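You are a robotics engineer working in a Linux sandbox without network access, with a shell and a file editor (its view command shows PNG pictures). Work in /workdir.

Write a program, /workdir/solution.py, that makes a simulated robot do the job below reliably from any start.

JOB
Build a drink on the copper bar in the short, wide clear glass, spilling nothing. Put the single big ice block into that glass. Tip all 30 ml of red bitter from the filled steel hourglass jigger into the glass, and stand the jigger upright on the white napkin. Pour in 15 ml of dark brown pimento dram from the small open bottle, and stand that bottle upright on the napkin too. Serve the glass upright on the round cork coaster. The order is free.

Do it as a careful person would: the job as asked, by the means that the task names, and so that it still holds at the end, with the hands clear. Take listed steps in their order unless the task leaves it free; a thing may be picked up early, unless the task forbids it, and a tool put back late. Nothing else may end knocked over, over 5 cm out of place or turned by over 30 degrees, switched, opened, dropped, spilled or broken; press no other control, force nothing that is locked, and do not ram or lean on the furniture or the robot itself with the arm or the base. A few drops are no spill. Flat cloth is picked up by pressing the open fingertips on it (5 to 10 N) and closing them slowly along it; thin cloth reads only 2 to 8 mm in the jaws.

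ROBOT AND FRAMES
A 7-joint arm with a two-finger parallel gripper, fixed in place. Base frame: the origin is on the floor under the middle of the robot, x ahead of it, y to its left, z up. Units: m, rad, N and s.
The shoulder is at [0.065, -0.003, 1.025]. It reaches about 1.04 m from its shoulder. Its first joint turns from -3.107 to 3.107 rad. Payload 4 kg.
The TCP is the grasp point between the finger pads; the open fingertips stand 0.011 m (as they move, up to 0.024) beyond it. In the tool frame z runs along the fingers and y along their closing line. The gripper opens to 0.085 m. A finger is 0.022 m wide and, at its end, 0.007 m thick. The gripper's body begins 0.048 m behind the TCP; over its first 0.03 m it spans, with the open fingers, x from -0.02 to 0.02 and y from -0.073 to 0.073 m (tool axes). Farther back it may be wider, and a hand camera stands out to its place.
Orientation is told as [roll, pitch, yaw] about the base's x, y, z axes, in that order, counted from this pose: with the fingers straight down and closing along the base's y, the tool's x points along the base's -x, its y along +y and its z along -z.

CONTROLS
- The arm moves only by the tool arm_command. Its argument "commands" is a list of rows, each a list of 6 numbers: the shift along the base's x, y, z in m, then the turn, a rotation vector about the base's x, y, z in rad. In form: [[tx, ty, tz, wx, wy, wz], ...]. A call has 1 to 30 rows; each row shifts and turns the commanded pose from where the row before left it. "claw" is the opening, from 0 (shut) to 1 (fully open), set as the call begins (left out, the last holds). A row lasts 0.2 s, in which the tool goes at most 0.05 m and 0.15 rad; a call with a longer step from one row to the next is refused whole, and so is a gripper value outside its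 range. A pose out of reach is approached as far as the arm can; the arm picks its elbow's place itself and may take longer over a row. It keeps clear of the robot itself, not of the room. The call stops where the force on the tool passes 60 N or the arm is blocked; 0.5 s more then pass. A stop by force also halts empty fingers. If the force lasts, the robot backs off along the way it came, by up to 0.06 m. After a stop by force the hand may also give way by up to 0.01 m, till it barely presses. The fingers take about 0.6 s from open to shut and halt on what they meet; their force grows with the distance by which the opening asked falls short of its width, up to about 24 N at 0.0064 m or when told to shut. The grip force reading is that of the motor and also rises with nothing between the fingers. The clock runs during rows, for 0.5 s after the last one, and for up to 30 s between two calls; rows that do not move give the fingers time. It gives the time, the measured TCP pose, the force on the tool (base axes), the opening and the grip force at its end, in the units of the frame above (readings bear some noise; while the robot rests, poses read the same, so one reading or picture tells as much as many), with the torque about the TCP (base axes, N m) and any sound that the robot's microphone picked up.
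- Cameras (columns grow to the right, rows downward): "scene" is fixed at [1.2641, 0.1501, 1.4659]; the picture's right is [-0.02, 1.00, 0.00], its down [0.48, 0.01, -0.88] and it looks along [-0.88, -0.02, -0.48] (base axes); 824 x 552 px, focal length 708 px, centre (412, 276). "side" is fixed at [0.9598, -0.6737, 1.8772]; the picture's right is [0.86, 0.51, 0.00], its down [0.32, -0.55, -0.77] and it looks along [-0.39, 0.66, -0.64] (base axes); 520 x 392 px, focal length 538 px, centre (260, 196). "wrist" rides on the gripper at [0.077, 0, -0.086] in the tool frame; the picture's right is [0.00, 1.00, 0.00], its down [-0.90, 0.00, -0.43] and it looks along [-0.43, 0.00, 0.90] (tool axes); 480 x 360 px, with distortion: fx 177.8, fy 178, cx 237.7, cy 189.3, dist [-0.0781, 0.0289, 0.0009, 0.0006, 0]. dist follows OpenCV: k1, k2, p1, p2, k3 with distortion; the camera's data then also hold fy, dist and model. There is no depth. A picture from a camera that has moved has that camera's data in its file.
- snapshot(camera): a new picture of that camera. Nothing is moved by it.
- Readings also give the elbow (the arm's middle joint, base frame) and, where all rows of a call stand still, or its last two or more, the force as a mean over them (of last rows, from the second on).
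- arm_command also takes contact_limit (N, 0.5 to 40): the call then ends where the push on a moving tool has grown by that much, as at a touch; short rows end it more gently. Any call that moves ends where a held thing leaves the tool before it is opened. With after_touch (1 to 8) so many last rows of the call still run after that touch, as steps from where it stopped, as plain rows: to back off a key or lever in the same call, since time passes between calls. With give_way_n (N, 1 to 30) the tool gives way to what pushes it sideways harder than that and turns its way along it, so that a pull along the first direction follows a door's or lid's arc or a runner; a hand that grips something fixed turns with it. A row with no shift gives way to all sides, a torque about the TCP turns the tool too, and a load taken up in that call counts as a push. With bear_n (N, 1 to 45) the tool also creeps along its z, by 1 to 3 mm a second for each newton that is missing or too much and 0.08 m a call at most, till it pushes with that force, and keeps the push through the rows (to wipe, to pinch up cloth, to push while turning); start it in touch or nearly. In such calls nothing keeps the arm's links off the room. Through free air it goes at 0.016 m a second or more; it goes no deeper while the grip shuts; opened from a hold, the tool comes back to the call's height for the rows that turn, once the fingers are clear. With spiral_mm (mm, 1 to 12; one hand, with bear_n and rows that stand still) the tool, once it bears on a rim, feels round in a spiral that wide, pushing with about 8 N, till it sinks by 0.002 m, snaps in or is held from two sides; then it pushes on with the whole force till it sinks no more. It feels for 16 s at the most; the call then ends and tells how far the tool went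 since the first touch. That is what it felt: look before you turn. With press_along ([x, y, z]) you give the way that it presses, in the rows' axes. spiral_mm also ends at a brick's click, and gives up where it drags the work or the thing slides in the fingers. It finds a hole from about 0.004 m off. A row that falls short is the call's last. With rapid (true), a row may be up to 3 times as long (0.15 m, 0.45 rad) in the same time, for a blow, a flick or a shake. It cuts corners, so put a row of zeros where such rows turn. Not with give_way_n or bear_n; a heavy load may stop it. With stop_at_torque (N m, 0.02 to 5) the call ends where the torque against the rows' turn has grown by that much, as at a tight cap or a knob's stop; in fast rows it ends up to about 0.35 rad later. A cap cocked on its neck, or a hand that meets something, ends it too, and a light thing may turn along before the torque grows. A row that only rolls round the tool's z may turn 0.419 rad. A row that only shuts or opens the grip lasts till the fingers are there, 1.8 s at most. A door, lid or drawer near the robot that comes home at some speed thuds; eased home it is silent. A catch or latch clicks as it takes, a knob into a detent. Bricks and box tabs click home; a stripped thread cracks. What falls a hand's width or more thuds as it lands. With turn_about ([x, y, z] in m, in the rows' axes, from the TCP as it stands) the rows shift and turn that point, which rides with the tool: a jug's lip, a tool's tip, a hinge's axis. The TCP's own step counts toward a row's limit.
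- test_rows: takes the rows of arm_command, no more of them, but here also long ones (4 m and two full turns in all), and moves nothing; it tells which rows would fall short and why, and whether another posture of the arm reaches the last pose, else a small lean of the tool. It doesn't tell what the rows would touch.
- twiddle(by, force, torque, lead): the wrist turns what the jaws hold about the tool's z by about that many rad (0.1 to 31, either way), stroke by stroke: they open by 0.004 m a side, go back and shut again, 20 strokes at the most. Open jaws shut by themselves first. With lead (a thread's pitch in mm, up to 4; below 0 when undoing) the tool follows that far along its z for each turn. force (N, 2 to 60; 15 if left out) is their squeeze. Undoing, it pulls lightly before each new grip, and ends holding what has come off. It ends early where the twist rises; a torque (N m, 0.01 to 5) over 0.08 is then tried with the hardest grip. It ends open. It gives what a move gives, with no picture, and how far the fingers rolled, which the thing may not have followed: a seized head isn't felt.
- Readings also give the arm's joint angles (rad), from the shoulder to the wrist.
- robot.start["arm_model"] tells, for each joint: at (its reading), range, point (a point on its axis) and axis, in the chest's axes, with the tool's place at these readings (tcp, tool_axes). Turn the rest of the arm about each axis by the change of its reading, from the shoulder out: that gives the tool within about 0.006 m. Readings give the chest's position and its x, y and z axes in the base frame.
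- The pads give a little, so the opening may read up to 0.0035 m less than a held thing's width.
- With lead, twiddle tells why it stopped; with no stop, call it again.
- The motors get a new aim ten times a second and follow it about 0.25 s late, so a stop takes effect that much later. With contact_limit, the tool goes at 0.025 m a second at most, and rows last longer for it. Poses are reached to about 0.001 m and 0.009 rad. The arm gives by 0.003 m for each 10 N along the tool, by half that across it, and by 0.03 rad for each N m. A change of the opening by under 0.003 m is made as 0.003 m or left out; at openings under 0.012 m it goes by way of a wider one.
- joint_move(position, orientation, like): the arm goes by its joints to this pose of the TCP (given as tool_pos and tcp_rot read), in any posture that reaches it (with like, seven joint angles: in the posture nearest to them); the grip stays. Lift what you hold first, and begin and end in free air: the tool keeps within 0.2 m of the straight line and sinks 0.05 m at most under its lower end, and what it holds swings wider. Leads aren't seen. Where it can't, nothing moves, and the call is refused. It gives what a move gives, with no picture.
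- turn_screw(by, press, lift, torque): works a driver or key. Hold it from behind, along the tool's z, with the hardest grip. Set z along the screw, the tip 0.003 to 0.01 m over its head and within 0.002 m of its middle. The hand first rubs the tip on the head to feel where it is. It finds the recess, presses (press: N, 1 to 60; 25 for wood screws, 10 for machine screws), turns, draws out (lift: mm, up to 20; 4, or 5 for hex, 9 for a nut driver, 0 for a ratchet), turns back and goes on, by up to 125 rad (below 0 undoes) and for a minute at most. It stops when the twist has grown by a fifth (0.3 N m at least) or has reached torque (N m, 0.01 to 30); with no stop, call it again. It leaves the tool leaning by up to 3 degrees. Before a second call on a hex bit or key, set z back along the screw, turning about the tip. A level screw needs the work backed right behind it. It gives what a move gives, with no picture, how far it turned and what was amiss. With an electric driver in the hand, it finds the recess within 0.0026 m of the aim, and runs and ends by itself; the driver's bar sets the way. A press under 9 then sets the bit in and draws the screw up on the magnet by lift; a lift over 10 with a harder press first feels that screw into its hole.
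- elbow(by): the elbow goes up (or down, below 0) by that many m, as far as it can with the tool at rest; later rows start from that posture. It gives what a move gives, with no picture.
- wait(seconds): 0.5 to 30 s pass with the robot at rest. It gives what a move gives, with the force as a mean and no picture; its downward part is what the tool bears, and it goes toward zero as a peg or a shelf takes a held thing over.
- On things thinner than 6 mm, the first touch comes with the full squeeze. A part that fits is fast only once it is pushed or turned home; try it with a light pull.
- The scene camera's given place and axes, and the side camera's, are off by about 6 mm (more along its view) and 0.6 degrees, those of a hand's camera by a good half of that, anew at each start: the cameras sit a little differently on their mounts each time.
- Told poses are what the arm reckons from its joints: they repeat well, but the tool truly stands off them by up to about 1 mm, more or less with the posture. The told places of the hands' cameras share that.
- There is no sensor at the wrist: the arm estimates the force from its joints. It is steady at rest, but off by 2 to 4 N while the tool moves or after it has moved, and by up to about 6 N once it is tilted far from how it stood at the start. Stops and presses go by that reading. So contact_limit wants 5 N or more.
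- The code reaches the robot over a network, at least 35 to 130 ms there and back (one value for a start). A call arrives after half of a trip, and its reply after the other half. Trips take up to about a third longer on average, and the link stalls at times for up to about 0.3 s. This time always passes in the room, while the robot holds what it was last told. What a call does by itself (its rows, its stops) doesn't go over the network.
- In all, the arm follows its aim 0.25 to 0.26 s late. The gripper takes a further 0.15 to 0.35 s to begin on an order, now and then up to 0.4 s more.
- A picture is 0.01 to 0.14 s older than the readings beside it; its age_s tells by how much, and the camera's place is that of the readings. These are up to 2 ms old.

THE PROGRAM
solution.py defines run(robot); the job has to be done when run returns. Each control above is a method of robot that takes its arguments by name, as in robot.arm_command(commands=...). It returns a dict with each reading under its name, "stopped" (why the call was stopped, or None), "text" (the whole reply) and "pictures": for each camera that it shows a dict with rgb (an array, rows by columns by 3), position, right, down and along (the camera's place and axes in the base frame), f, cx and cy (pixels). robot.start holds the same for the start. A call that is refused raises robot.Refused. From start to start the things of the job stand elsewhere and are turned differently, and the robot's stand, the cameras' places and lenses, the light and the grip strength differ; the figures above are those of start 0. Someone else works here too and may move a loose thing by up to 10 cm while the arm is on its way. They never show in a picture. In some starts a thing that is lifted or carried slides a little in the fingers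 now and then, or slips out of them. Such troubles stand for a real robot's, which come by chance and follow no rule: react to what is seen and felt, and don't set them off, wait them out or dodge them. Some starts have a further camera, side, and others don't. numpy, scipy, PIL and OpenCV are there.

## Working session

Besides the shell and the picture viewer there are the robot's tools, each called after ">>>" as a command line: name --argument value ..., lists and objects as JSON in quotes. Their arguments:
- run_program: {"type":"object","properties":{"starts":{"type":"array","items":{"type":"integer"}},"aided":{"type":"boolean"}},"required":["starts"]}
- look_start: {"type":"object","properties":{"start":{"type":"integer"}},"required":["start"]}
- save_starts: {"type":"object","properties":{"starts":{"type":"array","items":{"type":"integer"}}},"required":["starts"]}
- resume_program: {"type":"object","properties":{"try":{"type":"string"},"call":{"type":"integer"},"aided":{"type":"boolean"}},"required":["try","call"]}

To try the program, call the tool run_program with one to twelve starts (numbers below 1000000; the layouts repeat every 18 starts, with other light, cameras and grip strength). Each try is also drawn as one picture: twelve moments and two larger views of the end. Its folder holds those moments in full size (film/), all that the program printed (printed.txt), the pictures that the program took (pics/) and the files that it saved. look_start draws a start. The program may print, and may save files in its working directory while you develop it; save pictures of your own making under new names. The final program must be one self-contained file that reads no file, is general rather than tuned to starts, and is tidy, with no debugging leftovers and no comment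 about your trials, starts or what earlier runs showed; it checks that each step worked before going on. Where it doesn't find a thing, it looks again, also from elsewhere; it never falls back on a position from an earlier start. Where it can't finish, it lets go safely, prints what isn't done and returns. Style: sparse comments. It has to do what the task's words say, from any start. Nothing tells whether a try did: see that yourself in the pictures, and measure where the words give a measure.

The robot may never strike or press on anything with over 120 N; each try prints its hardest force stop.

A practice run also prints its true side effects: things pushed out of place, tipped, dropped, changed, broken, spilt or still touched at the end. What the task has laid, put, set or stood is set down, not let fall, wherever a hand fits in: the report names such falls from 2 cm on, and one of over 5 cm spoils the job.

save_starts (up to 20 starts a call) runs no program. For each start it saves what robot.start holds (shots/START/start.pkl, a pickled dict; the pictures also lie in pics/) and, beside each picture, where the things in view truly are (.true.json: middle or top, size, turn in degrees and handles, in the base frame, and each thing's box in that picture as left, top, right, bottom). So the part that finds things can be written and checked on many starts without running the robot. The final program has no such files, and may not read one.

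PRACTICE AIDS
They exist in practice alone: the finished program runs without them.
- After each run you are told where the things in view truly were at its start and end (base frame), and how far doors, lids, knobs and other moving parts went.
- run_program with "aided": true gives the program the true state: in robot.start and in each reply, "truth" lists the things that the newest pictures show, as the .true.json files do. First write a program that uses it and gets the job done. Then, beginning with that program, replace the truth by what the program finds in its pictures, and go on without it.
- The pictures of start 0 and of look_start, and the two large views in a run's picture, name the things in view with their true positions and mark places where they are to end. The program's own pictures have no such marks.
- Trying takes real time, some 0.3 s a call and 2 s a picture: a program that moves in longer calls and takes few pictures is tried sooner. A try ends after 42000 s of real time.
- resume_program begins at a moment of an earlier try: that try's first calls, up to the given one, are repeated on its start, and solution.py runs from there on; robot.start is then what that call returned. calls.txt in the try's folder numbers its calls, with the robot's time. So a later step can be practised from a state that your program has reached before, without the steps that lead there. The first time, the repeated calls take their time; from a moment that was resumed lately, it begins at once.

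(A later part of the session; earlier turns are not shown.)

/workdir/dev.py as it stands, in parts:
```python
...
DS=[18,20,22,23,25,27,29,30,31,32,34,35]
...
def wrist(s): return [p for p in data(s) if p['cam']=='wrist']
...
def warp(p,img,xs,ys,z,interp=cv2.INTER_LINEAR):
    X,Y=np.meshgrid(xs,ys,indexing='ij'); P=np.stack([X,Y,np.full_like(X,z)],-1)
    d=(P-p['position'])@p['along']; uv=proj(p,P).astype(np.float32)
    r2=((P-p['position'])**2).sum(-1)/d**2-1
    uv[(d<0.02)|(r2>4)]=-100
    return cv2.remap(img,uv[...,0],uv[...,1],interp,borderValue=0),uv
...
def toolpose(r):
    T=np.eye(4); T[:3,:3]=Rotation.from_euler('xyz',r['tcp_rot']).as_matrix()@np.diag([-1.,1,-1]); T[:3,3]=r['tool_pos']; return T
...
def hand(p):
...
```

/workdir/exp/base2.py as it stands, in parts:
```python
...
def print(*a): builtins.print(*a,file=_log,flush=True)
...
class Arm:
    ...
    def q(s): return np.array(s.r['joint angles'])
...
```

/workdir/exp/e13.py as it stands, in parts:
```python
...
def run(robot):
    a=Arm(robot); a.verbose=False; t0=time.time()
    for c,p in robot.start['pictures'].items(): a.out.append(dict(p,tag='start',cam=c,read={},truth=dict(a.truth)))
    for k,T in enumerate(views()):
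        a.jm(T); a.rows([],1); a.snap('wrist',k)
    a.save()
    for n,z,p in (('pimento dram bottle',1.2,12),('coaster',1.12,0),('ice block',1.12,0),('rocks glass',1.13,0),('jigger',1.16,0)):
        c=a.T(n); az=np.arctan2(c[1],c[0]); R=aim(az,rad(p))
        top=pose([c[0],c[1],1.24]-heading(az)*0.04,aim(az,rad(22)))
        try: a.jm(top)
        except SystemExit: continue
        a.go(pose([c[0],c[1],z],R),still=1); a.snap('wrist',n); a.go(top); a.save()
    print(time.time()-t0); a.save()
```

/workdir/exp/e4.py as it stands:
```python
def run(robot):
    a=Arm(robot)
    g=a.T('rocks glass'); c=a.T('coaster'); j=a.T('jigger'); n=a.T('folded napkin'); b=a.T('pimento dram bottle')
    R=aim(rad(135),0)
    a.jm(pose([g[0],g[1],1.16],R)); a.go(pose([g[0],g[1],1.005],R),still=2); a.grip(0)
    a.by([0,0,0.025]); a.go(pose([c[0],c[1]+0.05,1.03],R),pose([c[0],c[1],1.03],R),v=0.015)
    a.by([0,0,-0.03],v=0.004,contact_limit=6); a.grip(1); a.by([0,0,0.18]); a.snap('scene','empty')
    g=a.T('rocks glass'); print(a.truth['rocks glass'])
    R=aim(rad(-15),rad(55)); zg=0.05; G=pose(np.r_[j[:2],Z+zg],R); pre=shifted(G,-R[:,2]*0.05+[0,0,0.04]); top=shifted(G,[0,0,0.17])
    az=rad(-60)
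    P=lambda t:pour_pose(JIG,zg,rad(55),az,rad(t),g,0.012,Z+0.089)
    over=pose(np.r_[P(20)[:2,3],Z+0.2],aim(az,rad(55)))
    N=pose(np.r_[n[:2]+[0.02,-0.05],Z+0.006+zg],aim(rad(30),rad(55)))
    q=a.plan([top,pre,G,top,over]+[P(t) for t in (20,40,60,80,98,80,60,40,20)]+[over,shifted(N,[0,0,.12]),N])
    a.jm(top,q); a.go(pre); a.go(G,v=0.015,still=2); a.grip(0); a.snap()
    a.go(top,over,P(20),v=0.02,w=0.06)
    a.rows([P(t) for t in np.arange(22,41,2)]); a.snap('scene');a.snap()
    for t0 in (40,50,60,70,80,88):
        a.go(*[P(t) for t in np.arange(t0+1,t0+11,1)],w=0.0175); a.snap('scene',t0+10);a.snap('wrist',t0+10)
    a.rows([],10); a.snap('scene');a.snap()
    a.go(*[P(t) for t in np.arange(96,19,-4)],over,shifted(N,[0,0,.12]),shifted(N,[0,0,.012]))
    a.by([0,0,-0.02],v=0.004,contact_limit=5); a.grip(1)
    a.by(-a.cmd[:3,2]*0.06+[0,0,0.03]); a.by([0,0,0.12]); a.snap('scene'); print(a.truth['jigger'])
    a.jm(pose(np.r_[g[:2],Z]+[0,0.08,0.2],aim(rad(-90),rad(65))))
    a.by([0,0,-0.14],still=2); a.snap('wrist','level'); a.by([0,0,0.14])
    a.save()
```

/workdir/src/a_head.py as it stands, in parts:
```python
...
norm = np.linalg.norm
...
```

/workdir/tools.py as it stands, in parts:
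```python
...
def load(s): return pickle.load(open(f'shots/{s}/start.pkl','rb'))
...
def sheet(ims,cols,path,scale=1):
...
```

View /workdir/v/a.png

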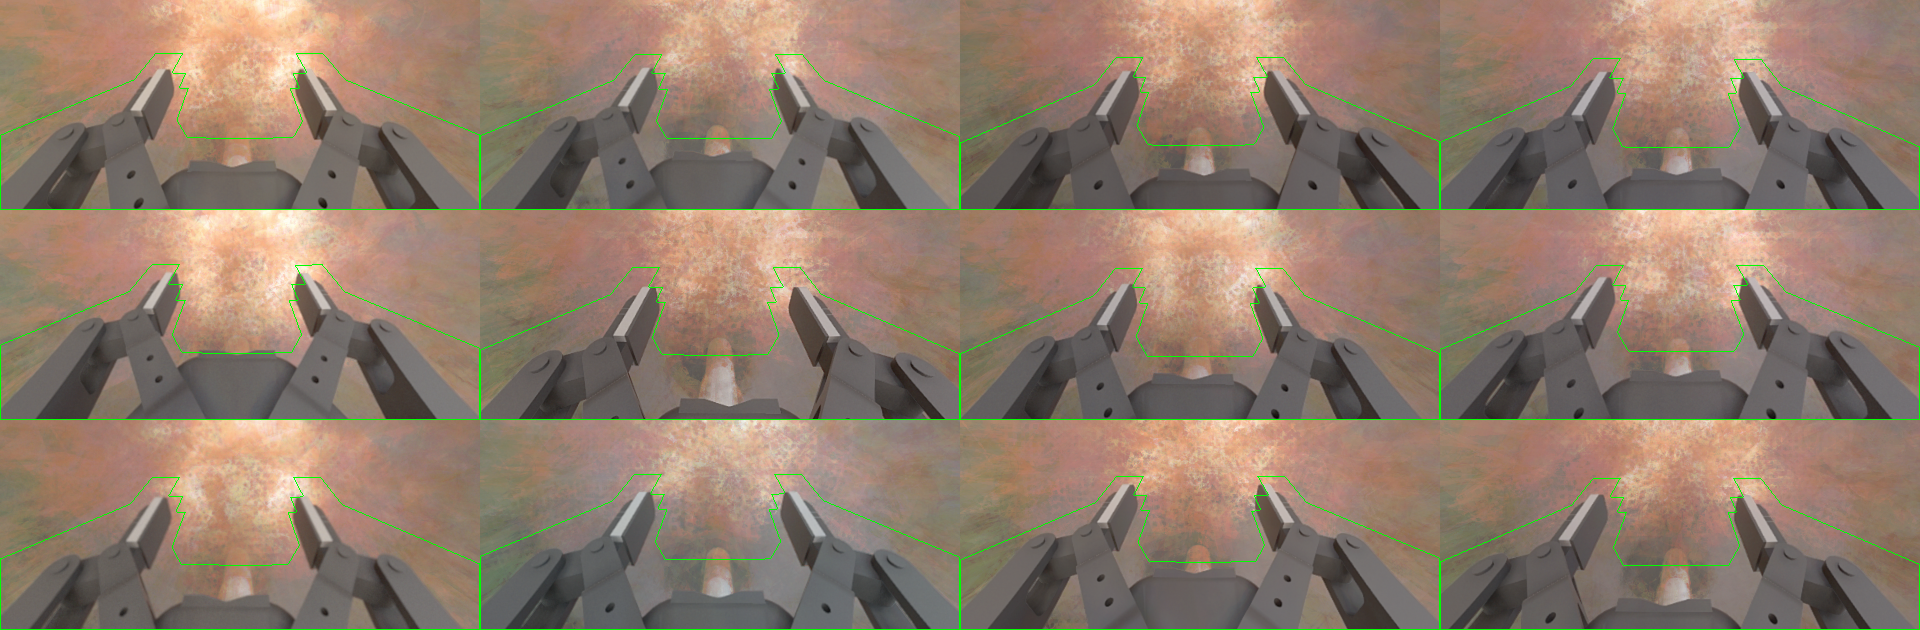

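```bash
cd /workdir && python - <<'E'
from dev import *
xs=np.arange(0.95,0.2,-0.002); ys=np.arange(0.7,-0.6,-0.002)
ims=[]
for s in DS[:6]:
    W=wrist(s)[1:37]; m=hand(W[0]); t0=time.time()
    S=[]
    for p in W:
        im=np.dstack([p['rgb'],255*~m]).astype(np.uint8)
        w,uv=warp(p,im,xs,ys,Z+0.004); w=w.astype(np.float32)
        X,Y=np.meshgrid(xs,ys,indexing='ij'); d=np.hypot(X-p['position'][0],Y-p['position'][1])/(p['position'][2]-Z)
        w[(w[...,3]<255)|(d>1.0)]=np.nan; S.append(w[...,:3])
    S=np.array(S); n=(~np.isnan(S[...,0])).sum(0); S.sort(0)
    M=np.take_along_axis(S,(n*0.35).astype(int)[None,...,None],0)[0]; print(time.time()-t0)
    ims.append(np.nan_to_num(M).astype(np.uint8))
sheet(ims,3,'v/a.png',1)
E
```

```text
1.1449823379516602
0.8487071990966797
0.9315063953399658
0.9043302536010742
0.856393575668335
0.9805421829223633
```

View /workdir/v/a.png

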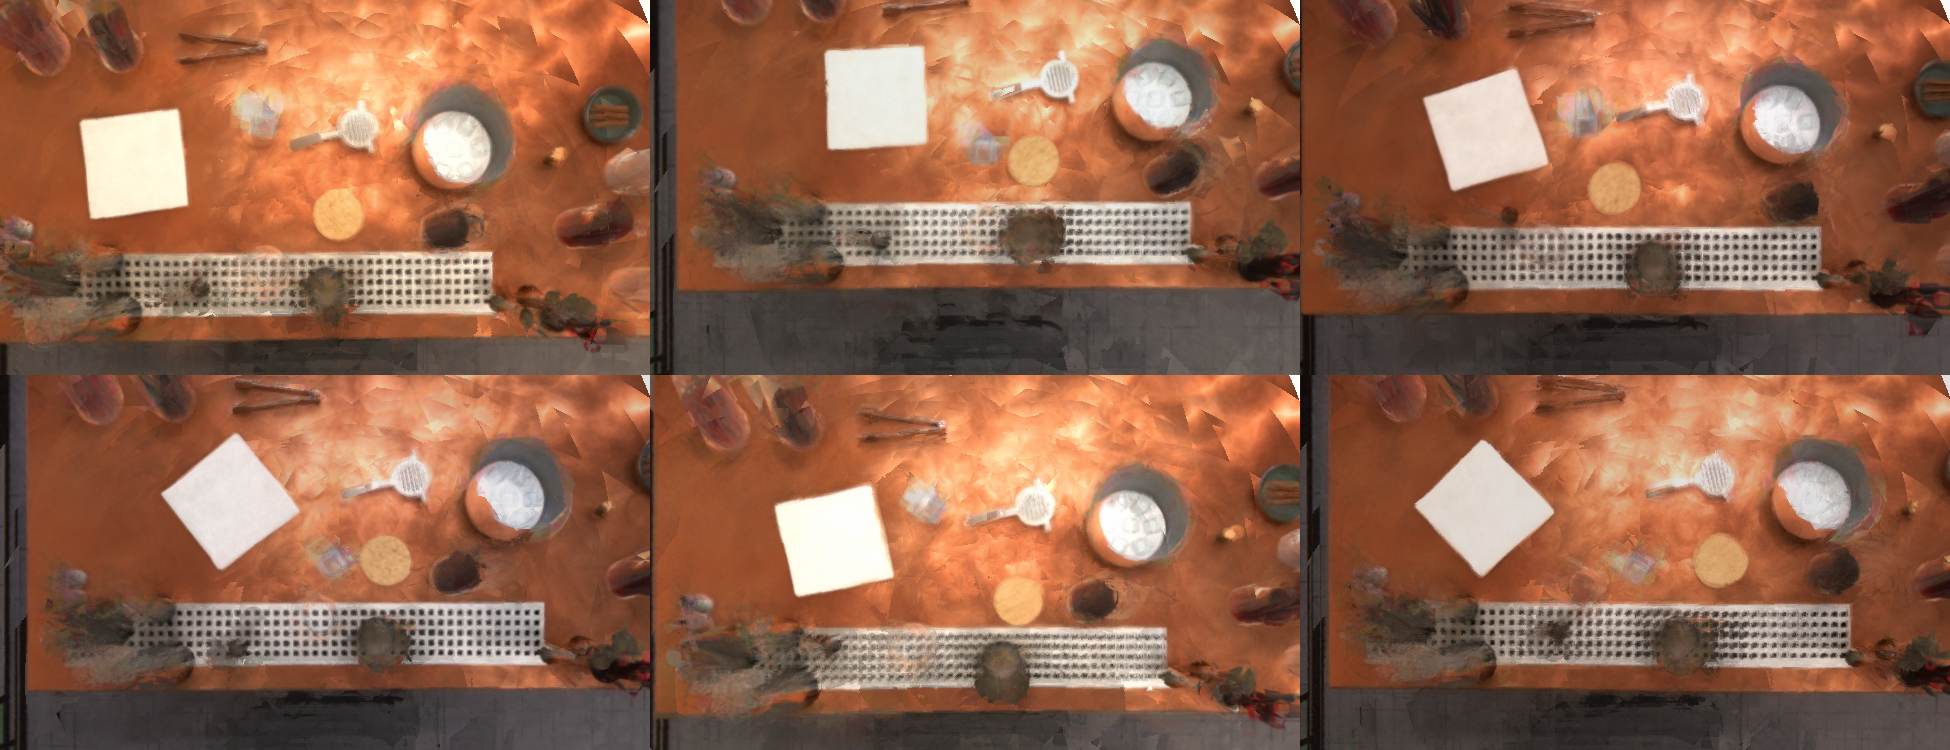

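```bash
cd /workdir && cat > p1.py <<'E'
from dev import *
RES=0.002; X0,Y0=0.2,-0.6; NX,NY=350,620
def cam(p):
    T=np.eye(4); T[:3,:3]=np.array([p['right'],p['down'],p['along']]).T; T[:3,3]=p['position']; return T
def planemap(p,z,x0=X0,y0=Y0,nx=NX,ny=NY,res=RES):
    C=p['C']; H=C[:3,:3].T@np.array([[0,res,x0-C[0,3]],[res,0,y0-C[1,3]],[0,0,z-C[2,3]]])
    K=np.array([[p['f'],0,p['cx']],[0,p['fy'],p['cy']],[0,0,1]])
    mx,my=cv2.initUndistortRectifyMap(K,np.array(p['dist'],float),np.linalg.inv(H),np.eye(3),(ny,nx),cv2.CV_32FC1)
    far=np.hypot((x0+res*np.arange(nx,dtype=np.float32)-np.float32(C[0,3]))[:,None],y0+res*np.arange(ny,dtype=np.float32)-np.float32(C[1,3]))/np.float32(C[2,3]-z)
    return mx,my,far
def prep(s):
    W=wrist(s)[1:]; m=hand(W[0])
    for p in W:
        p['C']=cam(p); p['img']=np.dstack([np.log(p['rgb']+20.),~m]).astype(np.float32)
    return W
def field(W,z,eps=0.03,lim=1.1):
    F=np.zeros((NX,NY),np.complex64); N=np.zeros((NX,NY),np.float32)
    for p in W:
        mx,my,far=planemap(p,z); w=cv2.remap(p['img'],mx,my,cv2.INTER_LINEAR)
        ok=(cv2.erode(w[...,3],np.ones((5,5)))>0.99)&(far<lim)
        gx=cv2.Sobel(w,cv2.CV_32F,0,1,scale=1/8)[...,:3]; gy=cv2.Sobel(w,cv2.CV_32F,1,0,scale=1/8)[...,:3]
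        J=cv2.GaussianBlur(np.dstack([(gx*gx).mean(-1),(gy*gy).mean(-1),(gx*gy).mean(-1)]),(0,0),0.8)
        wt=ok/(1+far**2)
        F+=wt*(J[...,0]-J[...,1]+2j*J[...,2])/(J[...,0]+J[...,1]+eps**2); N+=wt
    return F/(N+1)
def ring(F,r):
    n=int(r/RES)+4; g=np.arange(-n,n+1)*RES; c=g[:,None]+1j*g[None,:]; k=np.exp(-0.5*((abs(c)-r)/0.0012)**2); k=k/k.sum()*np.exp(2j*np.angle(c))
    return cv2.filter2D(F.real.copy(),-1,k.real)+cv2.filter2D(F.imag.copy(),-1,k.imag)
def peaks(S,n=3,rad=10):
    m=(S==ndimage.maximum_filter(S,2*rad+1)); i=np.argwhere(m); i=i[np.argsort(-S[m])[:n]]
    return [(np.array([X0+a*RES,Y0+b*RES]),S[a,b]) for a,b in i]
if __name__=='__main__':
  for s in DS:
    W=prep(s); tr=W[-1]['truth']; t0=time.time(); ims=[]
    for n,r,h in (('coaster',.05,.006),('rocks glass',.0372,.083),('jigger',.020,.123),('pimento dram bottle',.012,.19)):
        F=field(W[:36],Z+h); S=ring(F,r); c=np.array(tr[n]['centre'][:2])
        print(s,n[:7],' '.join('%s %.2f'%(np.round((q-c)*1e3).astype(int),v) for q,v in peaks(S)))
        ims+=[(np.clip(abs(F)*400,0,255)).astype(np.uint8)[::-1,::-1]]
    if s==18: sheet(ims,2,'v/a.png',1.4)
  print(time.time()-t0)
E
python p1.py
```

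```text
18 coaster [0 4] 0.63 [ 194 -536] 0.49 [ -26 -210] 0.30
18 rocks g [  71 -344] 0.43 [-1  4] 0.35 [ -47 -114] 0.30
18 jigger [-3  4] 0.55 [ -31 -602] 0.41 [  -9 -656] 0.33
18 pimento [1 4] 0.45 [-91 758] 0.24 [-157  322] 0.21
20 coaster [0 4] 0.54 [ -32 -272] 0.37 [ 116 -264] 0.29
20 rocks g [ 100 -354] 0.39 [-14 -70] 0.32 [2 4] 0.26
20 jigger [-2  2] 0.49 [ -26 -644] 0.44 [  -6 -696] 0.28
20 pimento [0 4] 0.41 [-268  340] 0.19 [-302  572] 0.19
22 coaster [3 0] 0.68 [ -27 -350] 0.35 [ 201 -648] 0.29
22 rocks g [  70 -460] 0.42 [2 0] 0.29 [ -34 -200] 0.29
22 jigger [3 2] 0.60 [-127 -642] 0.38 [-105 -692] 0.32
22 pimento [ 2 -3] 0.44 [-176  141] 0.24 [-84 787] 0.23
23 coaster [0 0] 0.66 [ -34 -142] 0.31 [-162    6] 0.29
23 rocks g [  81 -264] 0.42 [1 0] 0.40 [ -43 -116] 0.31
23 jigger [-3 -1] 0.55 [ -13 -637] 0.44 [  11 -687] 0.33
23 pimento [0 0] 0.57 [-100  672] 0.24 [-186   76] 0.23
25 coaster [-1  3] 0.50 [  -5 -145] 0.37 [ 213 -525] 0.32
25 rocks g [  80 -350] 0.49 [ -44 -170] 0.30 [  78 -686] 0.28
25 jigger [ -70 -693] 0.37 [-4  3] 0.36 [ -50 -747] 0.28
25 pimento [-2  2] 0.23 [-134  298] 0.20 [-156 -160] 0.19
27 coaster [-1 -8] 0.52 [ -35 -226] 0.29 [ 151 -188] 0.24
27 rocks g [ 1 -6] 0.46 [  21 -478] 0.32 [-101 -188] 0.27
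27 jigger [-1 -3] 0.40 [ -57 -607] 0.30 [ -35 -659] 0.30
27 pimento [-1 -7] 0.32 [-99 807] 0.27 [-73 699] 0.24
29 coaster [-2  0] 0.64 [ -34 -140] 0.32 [ 190 -550] 0.31
29 rocks g [  77 -264] 0.49 [ 1 -2] 0.34 [ -47 -116] 0.26
29 jigger [0 0] 0.47 [ -12 -470] 0.41 [  10 -520] 0.36
29 pimento [0 2] 0.45 [-136  270] 0.25 [-120  144] 0.20
30 coaster [0 2] 0.67 [-128 -264] 0.31 [ -34 -140] 0.31
30 rocks g [  79 -264] 0.45 [1 2] 0.37 [ -45 -112] 0.29
30 jigger [-2  1] 0.59 [ -10 -589] 0.43 [  10 -641] 0.34
30 pimento [0 2] 0.56 [-186   78] 0.23 [-186  694] 0.22
31 coaster [-2  2] 0.54 [ 194 -550] 0.46 [ 146 -252] 0.27
31 rocks g [  58 -586] 0.36 [426 184] 0.26 [  84 -734] 0.26
31 jigger [-6  0] 0.42 [  34 -628] 0.41 [  58 -682] 0.36
31 pimento [2 5] 0.39 [-142  171] 0.19 [-114  229] 0.18
32 coaster [-2  0] 0.66 [ 190 -556] 0.48 [-166  316] 0.29
32 rocks g [  65 -294] 0.39 [ -45 -116] 0.31 [-1  0] 0.30
32 jigger [-1  0] 0.49 [ -15 -620] 0.42 [   3 -674] 0.40
32 pimento [-1  0] 0.51 [-71 606] 0.26 [-153  728] 0.25
34 coaster [4 3] 0.53 [ 208 -525] 0.46 [ -18 -185] 0.34
34 rocks g [  75 -334] 0.39 [ -43 -118] 0.30 [3 2] 0.29
34 jigger [3 3] 0.48 [  -1 -525] 0.46 [  17 -579] 0.36
34 pimento [4 2] 0.56 [-142  764] 0.24 [-60 648] 0.23
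35 coaster [-3  2] 0.48 [ 147 -208] 0.30 [ 173 -170] 0.26
35 rocks g [  65 -420] 0.35 [ -47 -114] 0.26 [-3  0] 0.24
35 jigger [  -4 -663] 0.36 [-6  1] 0.33 [  12 -715] 0.28
35 pimento [3 1] 0.34 [-87 835] 0.22 [-161  705] 0.21
3.2607314586639404
```

View /workdir/v/a.png

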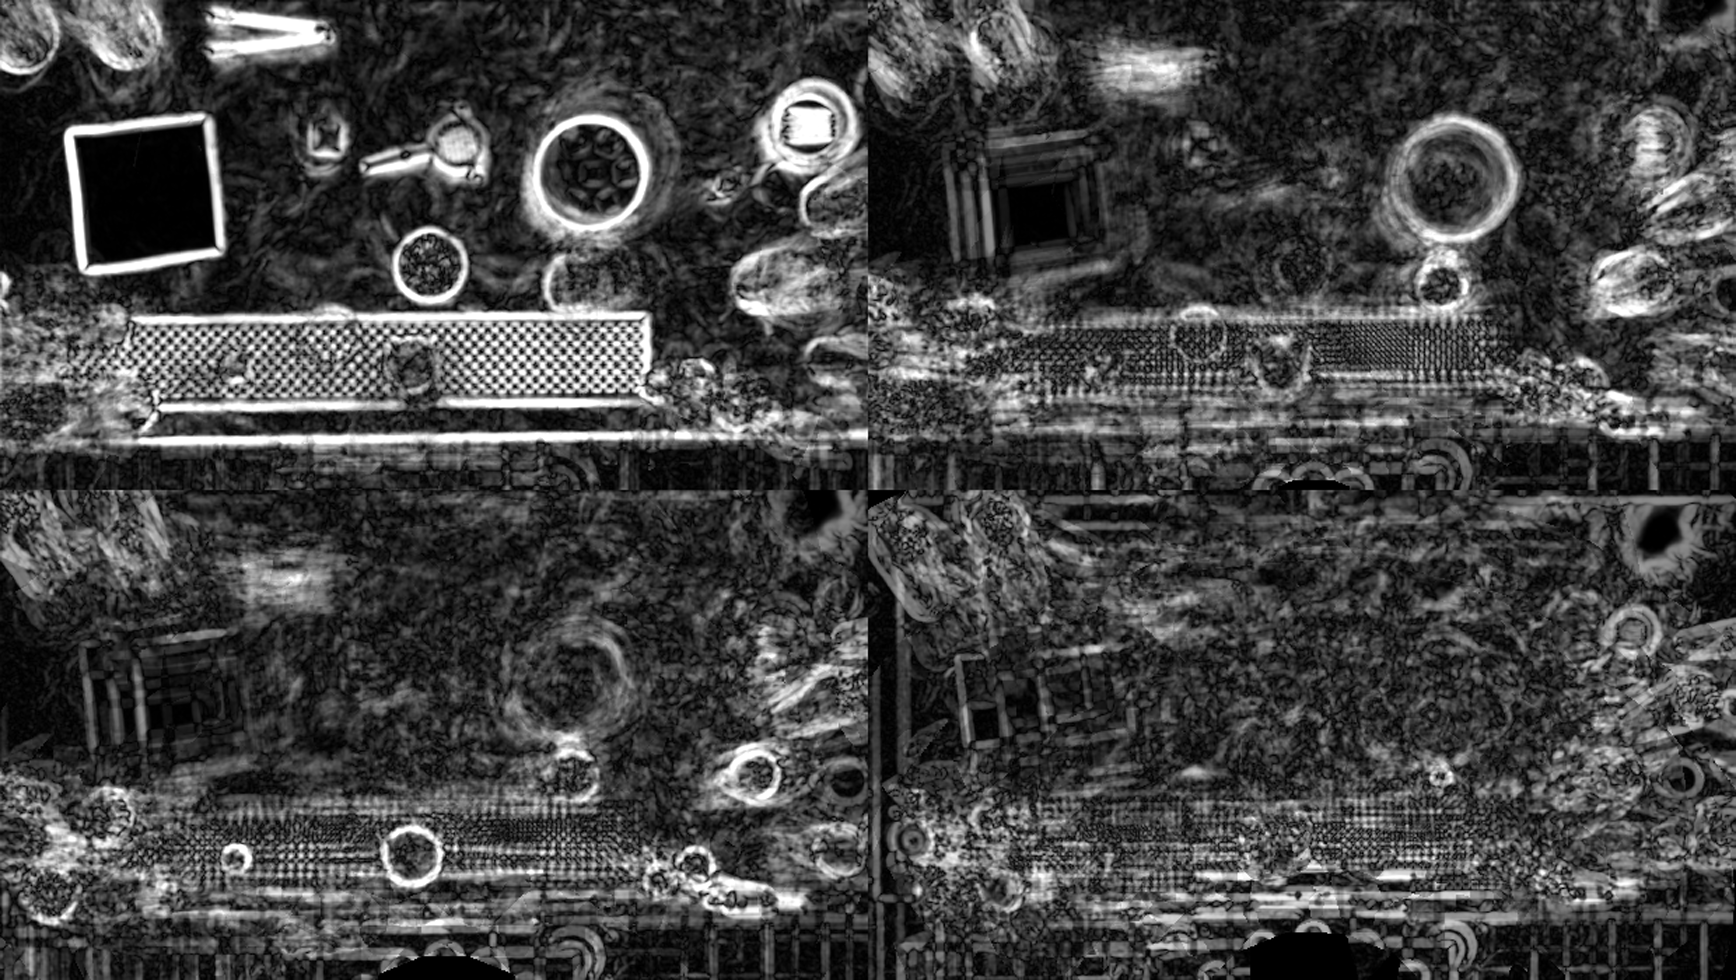

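```bash
cd /workdir && cat > p2.py <<'E'
from p1 import *
def turn(v): return Rotation.from_rotvec(v).as_matrix()
def corr(x):
    T=np.eye(4); T[:3,:3]=turn(x[3:6]); T[:3,3]=x[:3]; return T
def project(p,P):
    C=p['C']; Q=(P-C[:3,3])@C[:3,:3]; z=np.maximum(Q[...,2],1e-3); x=Q[...,0]/z; y=Q[...,1]/z
    k1,k2,p1,p2,k3=p['dist']; r=x*x+y*y; g=1+r*(k1+r*(k2+r*k3))
    x,y=x*g+2*p1*x*y+p2*(r+2*x*x),y*g+p1*(r+2*y*y)+2*p2*x*y
    return np.clip(np.stack([p['cx']+p['f']*x,p['cy']+p['fy']*y],-1),-99,9999).astype(np.float32)
def outline(o,n=48):
    x,y,a,r=o['x']
    if o['sq']:
        t=np.linspace(-0.7,0.7,n//4); N=np.exp(1j*(a+np.pi/2*np.arange(4)))[:,None]*np.ones(n//4); P=N*r*(1+1j*t); N=N.ravel(); P=P.ravel()
    else: N=np.exp(2j*np.pi*np.arange(n)/n); P=N*r
    return x+1j*y+P,N
def sdf(o,x,c):
    c=(c-x[0]-1j*x[1])*np.exp(-1j*x[2]); return (np.maximum(abs(c.real),abs(c.imag)) if o['sq'] else abs(c))-x[3]
def trace(p,o,bar,reach):
    c,N=outline(o); z=bar+o['h']; C=p['C']
    d=np.array([o['x'][0],o['x'][1],z])-C[:3,3]; px=norm(d)/p['f']
    if np.hypot(*d[:2])>-d[2]*1.2: return None
    n=int(reach/(px/2))+4; s=np.arange(-n,n+1)*px/2
    Q=c[:,None]+N[:,None]*s; P=np.stack([Q.real,Q.imag,np.full(Q.shape,z)],-1); uv=project(p,P)
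    w=cv2.remap(p['img'],uv[...,0],uv[...,1],cv2.INTER_LINEAR); ok=w[...,3].min(1)>0.99
    if ok.mean()<0.5: return None
    w=w[...,:3]
    if o['ridge']: g=ndimage.gaussian_filter(w.mean(-1),(0.8,1.6),order=(0,2),mode=('wrap','nearest'))*3
    else: g=norm(ndimage.gaussian_filter(w,(0.5,1.2,0),order=(0,1,0),mode=('wrap','nearest','nearest')),axis=-1)
    k=np.argmax((g*np.exp(-0.5*(s/reach)**2))[:,2:-2],1)+2; i=np.arange(len(k)); a,b,cc=g[i,k-1],g[i,k],g[i,k+1]
    ok&=(b>=a)&(b>=cc)&(b>0.02)
    off=s[k]+px/4*(a-cc)/np.minimum(a+cc-2*b,-1e-9); q=(c+N*off)[ok]
    R=(np.stack([q.real,q.imag,np.full(q.shape,z)],-1)-C[:3,3])@C[:3,:3]
    return R,np.full(len(R),1/px)
def fit(W,O,cal,reaches,sbar=0.002):
    for reach in reaches:
        obs=[]
        for o in O:
            L=[(p,trace(p,o,cal[6],reach)) for p in W]; L=[(p,t) for p,t in L if t is not None]
            obs.append((np.concatenate([np.repeat(cam(p)[None],len(t[0]),0) for p,t in L]),np.concatenate([t[0] for p,t in L]),np.concatenate([t[1] for p,t in L])))
        def res(v,prior=True):
            D=corr(v); out=[]
            for j,(o,(T,R,wt)) in enumerate(zip(O,obs)):
                org=T[:,:3,:3]@D[:3,3]+T[:,:3,3]; d=np.einsum('nij,nj->ni',T[:,:3,:3],R@D[:3,:3].T); P=org+d*((v[6]+o['h']-org[:,2])/d[:,2])[:,None]
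                e=sdf(o,v[7+4*j:11+4*j],P[:,0]+1j*P[:,1])*wt
                out.append(np.sign(e)*np.sqrt(np.log1p((e/0.6)**2))*0.5 if prior else e)
            if not prior: return out
            return np.concatenate(out+[v[:3]/0.003,v[3:6]/0.005,[(v[6]-Z)/sbar],(v[10::4]-[o['r'] for o in O])/0.001,(v[9::4]-[o['x'][2] for o in O])/1])
        v=np.r_[cal,np.concatenate([o['x'] for o in O])]
        v=optimize.least_squares(res,v,x_scale=1e-3,max_nfev=12).x; cal=v[:7]
        for j,o in enumerate(O): o['x']=v[7+4*j:11+4*j]
        for p in W: p['C']=cam(p)@corr(cal)
    return cal,[np.median(abs(e)) for e in res(v,False)]
SPEC={'coaster':(.05,.006,0,0),'folded napkin':(.1,.006,1,0),'jigger':(.0205,.123,0,0),'rocks glass':(.037,.083,0,1),'pimento dram bottle':(.0115,.19,0,1),'ice block':(.023,.062,1,0)}
def mk(n,tr,e=(0.004,-0.003)):
    r,h,sq,ri=SPEC[n]; return dict(n=n,r=r,h=h,sq=sq,ridge=ri,x=np.r_[np.array(tr[n]['centre'][:2])+e,np.radians(tr[n]['yaw']),r])
if __name__=='__main__':
  out={}
  for s in DS:
    W=prep(s); tr=W[-1]['truth']; t0=time.time(); O=[mk(n,tr) for n in list(SPEC)[:2]]
    cal,m=fit(W[:36],O,np.r_[np.zeros(6),Z],(0.012,0.006,0.004),sbar=0.01)
    print(s,np.round((cal-np.r_[np.zeros(6),Z])*1e3,1),[np.round(np.r_[o['x'][:2]-tr[o['n']]['centre'][:2],o['x'][3]]*1e3,1) for o in O],np.round(m,2),round(time.time()-t0,1)); out[s]=cal
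  pickle.dump(out,open('cal.pkl','wb'))
E
python p2.py
```

```text
18 [ 3.1  2.  -0.6  2.1  1.6  1.1 -1.1] [array([-0.9,  1.9, 49.9]), array([-2.4,  1.2, 99.4])] [0.22 0.19] 0.1
20 [ 2.5  0.6 -6.1  0.2 -0.8 -0.6 -2. ] [array([ 0.4,  1.4, 50. ]), array([-1.1,  2.3, 99.5])] [0.22 0.2 ] 0.1
22 [-1.6  0.3  2.4  2.9 -3.1  3.7 -1.6] [array([ 2.6,  1.9, 50. ]), array([ 1.8,  1.6, 99.4])] [0.25 0.2 ] 0.2
23 [ 1.   0.3  1.6  3.1  2.5 -1.3 -2.1] [array([ 0.9, -1.7, 49.9]), array([-0.3, -2.1, 98.9])] [0.22 0.2 ] 0.2
25 [  2.1   3.3 -11.2   0.3  -0.1  -1.8  -1.6] [array([-2.8, -0.3, 49.9]), array([-3.9, -1.8, 99. ])] [0.22 0.25] 0.1
27 [-1.4 -1.1  6.  -0.7 -9.1 -1.9  0.5] [array([ 0. , -2.5, 50. ]), array([-1. , -3.5, 98.8])] [0.2  0.19] 0.1
29 [ 3.  -2.4 -4.7 -0.7 -2.6 -5.  -1.7] [array([ 0.6, -1.8, 49.9]), array([ 0. , -2.5, 98.7])] [0.2  0.28] 0.2
30 [ 2.5  4.6  1.5  8.3 -3.  -0.9 -1.1] [array([-1.3,  0.9, 49.7]), array([-2.7, -0.8, 98.5])] [0.22 0.23] 0.2
31 [ 5.5 -2.4 -1.5  0.9 -2.6  6.4  0.3] [array([-0.4, -0.6, 49.9]), array([ -2. ,  -0.6, 100.3])] [0.28 0.19] 0.1
32 [ 0.8  1.7  2.3  6.9  0.1 -1.8  0.3] [array([-1.7,  0.7, 49.9]), array([-2.4, -0.5, 99.3])] [0.2  0.18] 0.1
34 [ 2.7  3.5 -4.  -2.5 -3.3  1.6 -1.6] [array([ 1.2,  1.5, 49.8]), array([ 0.3,  0.6, 99. ])] [0.21 0.22] 0.2
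35 [ 5.6 -0.3  4.   5.9  2.7 -8.1 -0.9] [array([ 0. , -2.3, 50. ]), array([-0.8, -2.4, 98.8])] [0.2  0.23] 0.1
```

```bash
cd /workdir && python - <<'E'
from p2 import *
cals=pickle.load(open('cal.pkl','rb')); ims=[]
for s in DS:
    W=prep(s)[:36]; A=np.median(np.array([p['rgb'] for p in W]),0); im=(255*(A/255)**0.6).astype(np.uint8)
    im=cv2.resize(im[200:290,110:370],None,fx=3.5,fy=3.5,interpolation=cv2.INTER_CUBIC)
    p=W[0]; T=toolpose(p['read']); p['C']=cam(p)@corr(cals[s]); w=p['read']['width']/2
    for sg in (1,-1):
        P=np.array([[x,sg*w,z] for x,z in ((.011,.011),(-.011,.011),(-.011,-.0265),(.011,-.0265))])@T[:3,:3].T+T[:3,3]
        uv=(project(p,P)-[110,200]+0.5)*3.5-0.5
        for u in uv: cv2.circle(im,tuple(np.round(u).astype(int)),2,(0,255,0),-1)
    cv2.putText(im,str(s),(400,30),0,1,(0,255,0),2); ims.append(im)
sheet(ims,2,'v/a.png',0.9)
s=22; W=prep(s); tr=W[-1]['truth']
for p in W:
    p['C']=cam(p)@corr(cals[s]); o=mk('coaster',tr,(0.002,0.002)); t=trace(p,o,cals[s][6],0.004)
    if t is None or len(t[0])<40: continue
    C=p['C']; d=t[0]@C[:3,:3].T; P=C[:3,3]+d*((cals[s][6]+.006-C[2,3])/d[:,2])[:,None]
    x=optimize.least_squares(lambda x:sdf(o,[x[0],x[1],0,x[2]],P[:,0]+1j*P[:,1]),o['x'][[0,1,3]],loss='cauchy',f_scale=0.001).x
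    print(p['tag'],np.round((x-np.r_[tr['coaster']['centre'][:2],0])*1e3,1),end=' | ')
E
```

```text
0 [ 3.8  2.6 50.3] | 5 [ 2.7  2.  49.1] | 25 [ 2.2  2.4 49.9] | 28 [ 2.   1.1 50.4] | 32 [ 2.6  2.6 49.8] | 34 [ 2.2  2.  49.7] | coaster [ 2.3  1.  50.3] | rocks glass [ 3.   0.6 50.3] | jigger [ 2.8  0.2 50.3] | 
```

View /workdir/v/a.png

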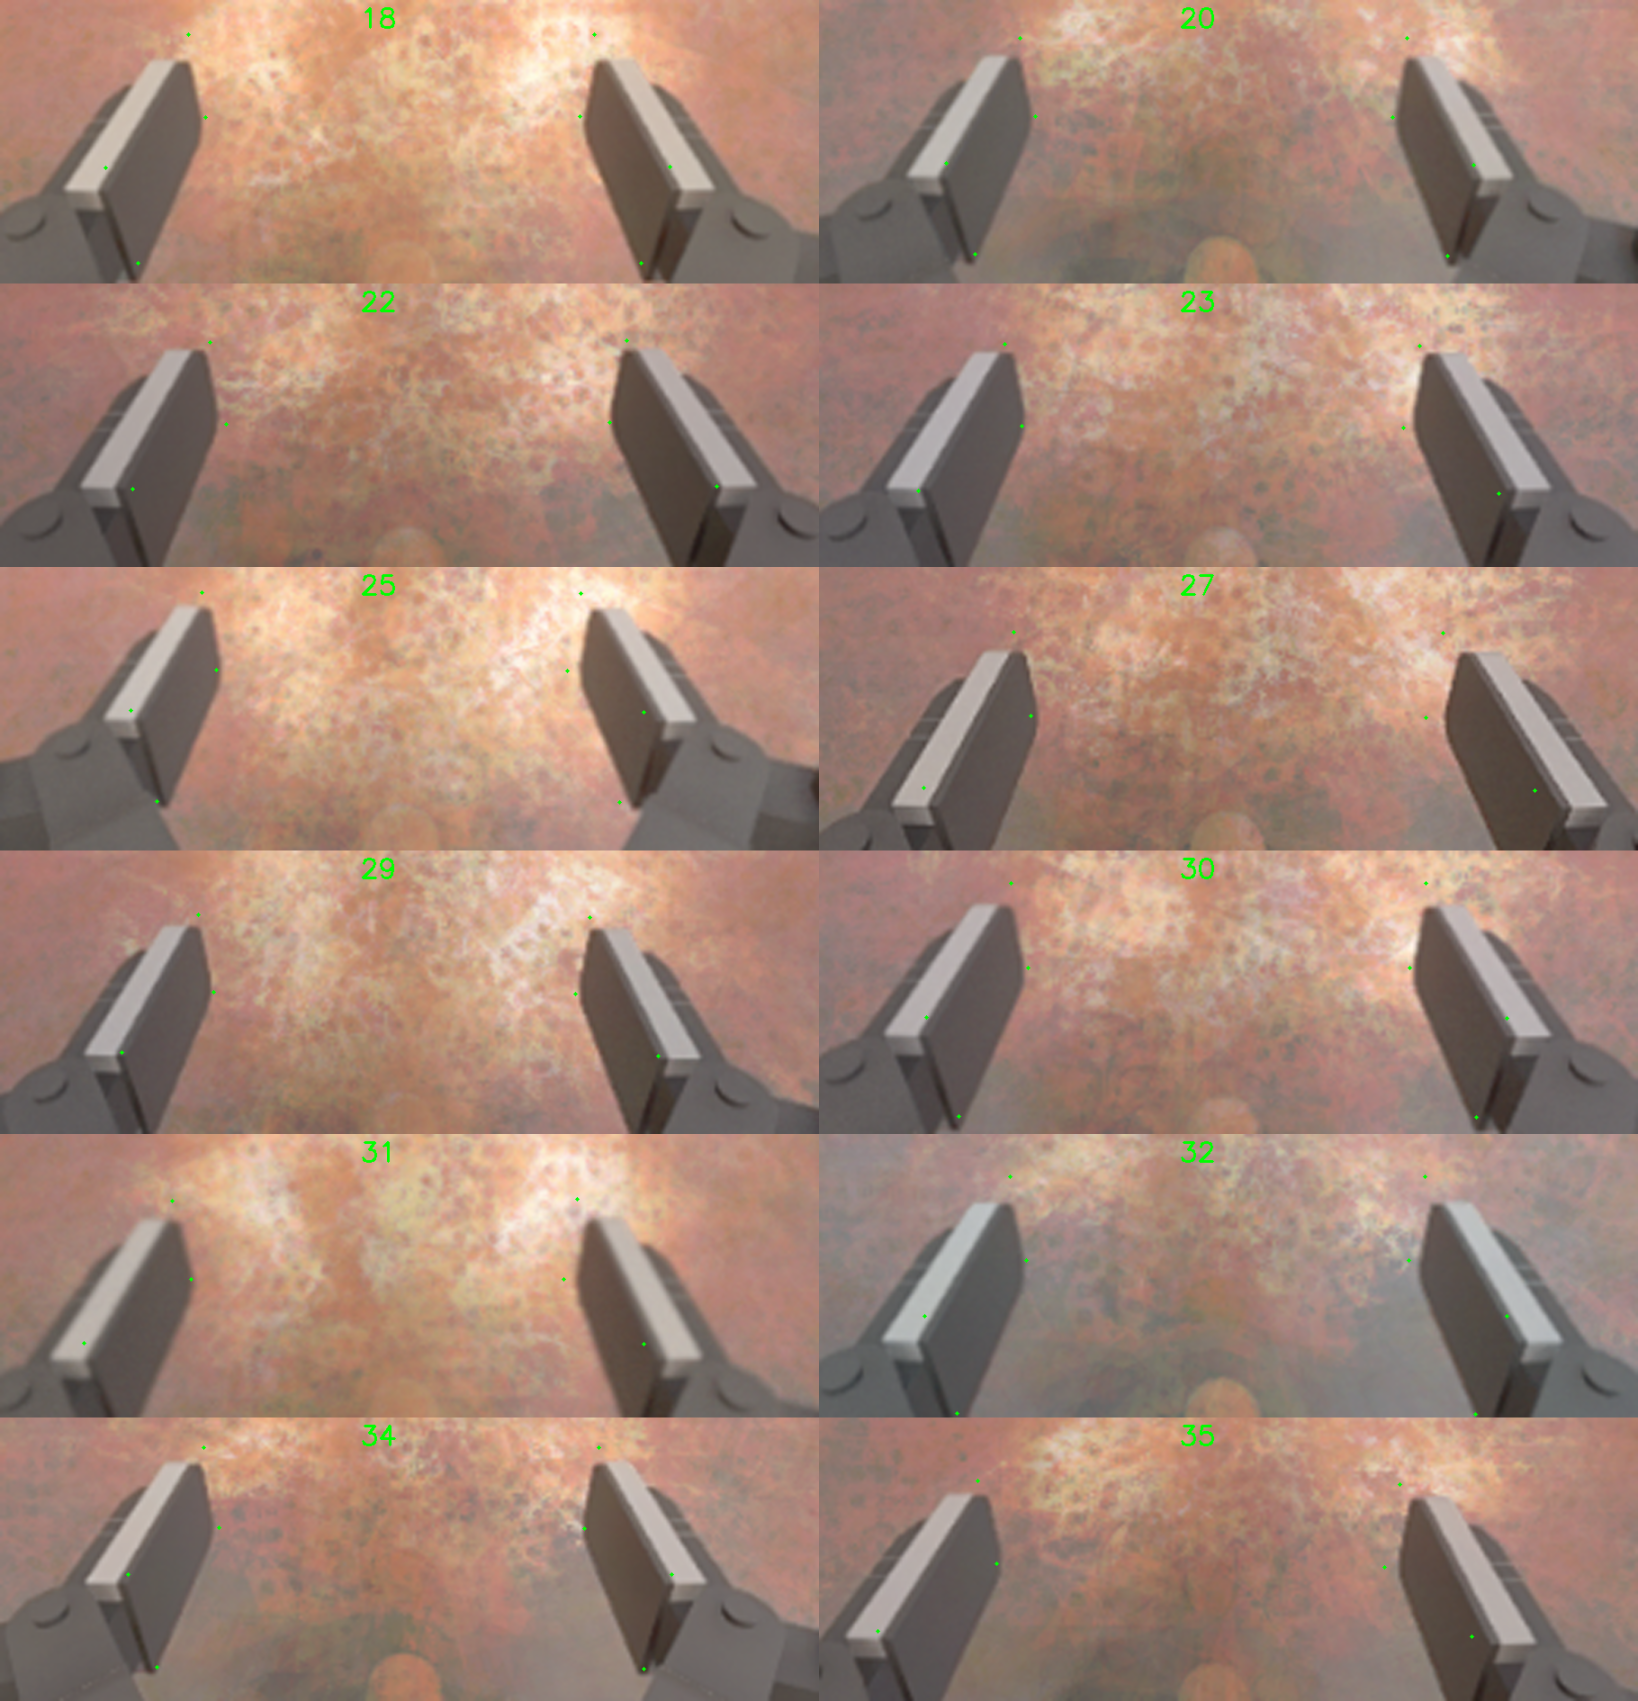

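```bash
cd /workdir && python - <<'E'
from p2 import *
for s in (22,27,31):
    W=prep(s)
    for p in W[0:42:4]:
        T=toolpose(p['read']); M=np.linalg.inv(T)@cam(p); print(s,p['tag'],np.round(M[:3,3]*1e3,1),np.round(Rotation.from_matrix(M[:3,:3]).as_rotvec()*1e3,1),p['age_s'],p['read']['tool_pos'],p['position'])
E
```

```text
22 0 [ 77.4  -1.2 -85.3] [-350.7 -349.6 1542.3] 0.028 [0.2984, -0.2334, 1.34] [ 0.3194 -0.2527  1.4516]
22 4 [ 77.7   1.1 -85.2] [-348.7 -350.1 1542.7] 0.045 [0.2981, 0.2335, 1.3403] [0.3188 0.2532 1.452 ]
22 8 [ 78.    0.2 -85.2] [-348.  -350.6 1543.8] 0.019 [0.5434, 0.146, 1.3301] [0.5788 0.1568 1.4395]
22 12 [ 77.4  -0.7 -85.2] [-349.1 -350.3 1541.9] 0.038 [0.6537, -0.3401, 1.3396] [ 0.6544 -0.34    1.4547]
22 16 [ 77.9   0.6 -84.7] [-347.5 -351.6 1543.1] 0.035 [0.57, 0.4546, 1.3399] [0.5717 0.455  1.455 ]
22 20 [ 76.3  -1.3 -86.3] [-351.8 -348.1 1542.5] 0.027 [0.4292, -0.2102, 1.3299] [ 0.4333 -0.1933  1.4438]
22 24 [ 78.    0.4 -85. ] [-348.7 -351.1 1543.5] 0.021 [0.3988, 0.1346, 1.2099] [0.4313 0.1471 1.3199]
22 28 [ 78.2  -0.1 -85.2] [-349.5 -351.3 1541.5] 0.017 [0.6229, 0.0491, 1.2001] [0.6779 0.054  1.3017]
22 32 [ 76.7   1.6 -85.8] [-347.  -348.1 1542.2] 0.028 [0.5373, -0.0835, 1.2] [ 0.5125 -0.0111  1.286 ]
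22 pimento dram bottle [ 77.7  -1.1 -85.7] [-349.2 -349.1 1542.1] 0.041 [0.5398, -0.2633, 1.1996] [ 0.5925 -0.288   1.2996]
22 jigger [ 78.1   0.6 -85.9] [-348.1 -350.2 1541.6] 0.035 [0.5191, 0.2823, 1.1592] [0.5881 0.3194 1.2449]
27 0 [ 77.1   1.3 -85.4] [-348.4 -347.  1543.9] 0.033 [0.2985, -0.2329, 1.3399] [ 0.3174 -0.253   1.4516]
27 4 [ 75.6   0.7 -86.4] [-350.6 -349.3 1542.2] 0.026 [0.2982, 0.2335, 1.3397] [0.3173 0.2513 1.4515]
27 8 [ 76.    1.2 -86.2] [-350.5 -347.5 1542.6] 0.024 [0.5434, 0.1465, 1.3298] [0.5769 0.1555 1.4393]
27 12 [ 76.5   1.3 -85.7] [-348.4 -348.1 1542.1] 0.04 [0.6536, -0.3398, 1.34] [ 0.6525 -0.3408  1.4549]
27 16 [ 75.5   0.6 -86.9] [-351.  -347.2 1542.4] 0.031 [0.5703, 0.4545, 1.3404] [0.5693 0.4526 1.4555]
27 20 [ 77.5   0.2 -84.9] [-347.2 -347.9 1543.4] 0.046 [0.4287, -0.21, 1.33] [ 0.4315 -0.1952  1.444 ]
27 24 [ 75.6   1.1 -86.5] [-349.6 -345.8 1542.1] 0.034 [0.3985, 0.1349, 1.21] [0.4287 0.1455 1.3203]
27 28 [ 76.3   1.4 -86.1] [-348.6 -347.8 1542.6] 0.029 [0.6229, 0.0489, 1.1997] [0.6761 0.0525 1.3016]
27 32 [ 75.6  -1.1 -85.9] [-349.8 -350.8 1541.5] 0.045 [0.5376, -0.0835, 1.2] [ 0.5106 -0.0129  1.2859]
27 pimento dram bottle [ 77.2   1.6 -85.8] [-348.6 -347.  1543.2] 0.046 [0.5547, -0.3368, 1.1996] [ 0.6026 -0.368   1.2999]
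27 jigger [ 75.7   1.  -85.7] [-350.2 -347.7 1543.2] 0.033 [0.4411, 0.1869, 1.1596] [0.5112 0.215  1.2454]
31 0 [ 76.9   1.5 -85.2] [-346.9 -350.4 1542. ] 0.027 [0.2987, -0.2331, 1.3406] [ 0.3175 -0.254   1.4519]
31 4 [ 75.1   0.6 -86.4] [-348.1 -347.8 1541. ] 0.027 [0.298, 0.2335, 1.3403] [0.3168 0.2511 1.4519]
31 8 [ 75.8   1.3 -86. ] [-347.4 -347.7 1542.1] 0.047 [0.5423, 0.1461, 1.3302] [0.575  0.1553 1.4397]
31 12 [ 76.6   1.6 -85.8] [-346.6 -350.1 1542.3] 0.05 [0.6534, -0.3399, 1.3406] [ 0.6526 -0.3411  1.4556]
31 16 [ 75.3   0.8 -86.9] [-346.8 -348.3 1541.1] 0.03 [0.5702, 0.4554, 1.34] [0.5695 0.4534 1.455 ]
31 20 [ 77.5   0.5 -84.6] [-348.3 -352.5 1541.5] 0.049 [0.4285, -0.2101, 1.3297] [ 0.4306 -0.1952  1.4435]
31 24 [ 75.4   1.  -85.9] [-346.  -348.  1540.6] 0.033 [0.3988, 0.1344, 1.2103] [0.4288 0.1452 1.3201]
31 28 [ 76.    1.5 -86.2] [-347.1 -348.1 1541.9] 0.046 [0.623, 0.0488, 1.2003] [0.6758 0.0523 1.3023]
31 32 [ 75.5  -1.3 -85.8] [-351.1 -346.4 1541.2] 0.035 [0.5374, -0.0833, 1.1999] [ 0.5103 -0.0131  1.2859]
31 pimento dram bottle [ 77.1   1.7 -85.9] [-345.5 -349.3 1541. ] 0.052 [0.4742, -0.3337, 1.1997] [ 0.5203 -0.3682  1.2997]
31 jigger [ 75.    0.6 -85.7] [-347.5 -347.  1542. ] 0.025 [0.3086, 0.3265, 1.1597] [0.3608 0.3809 1.2451]
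```

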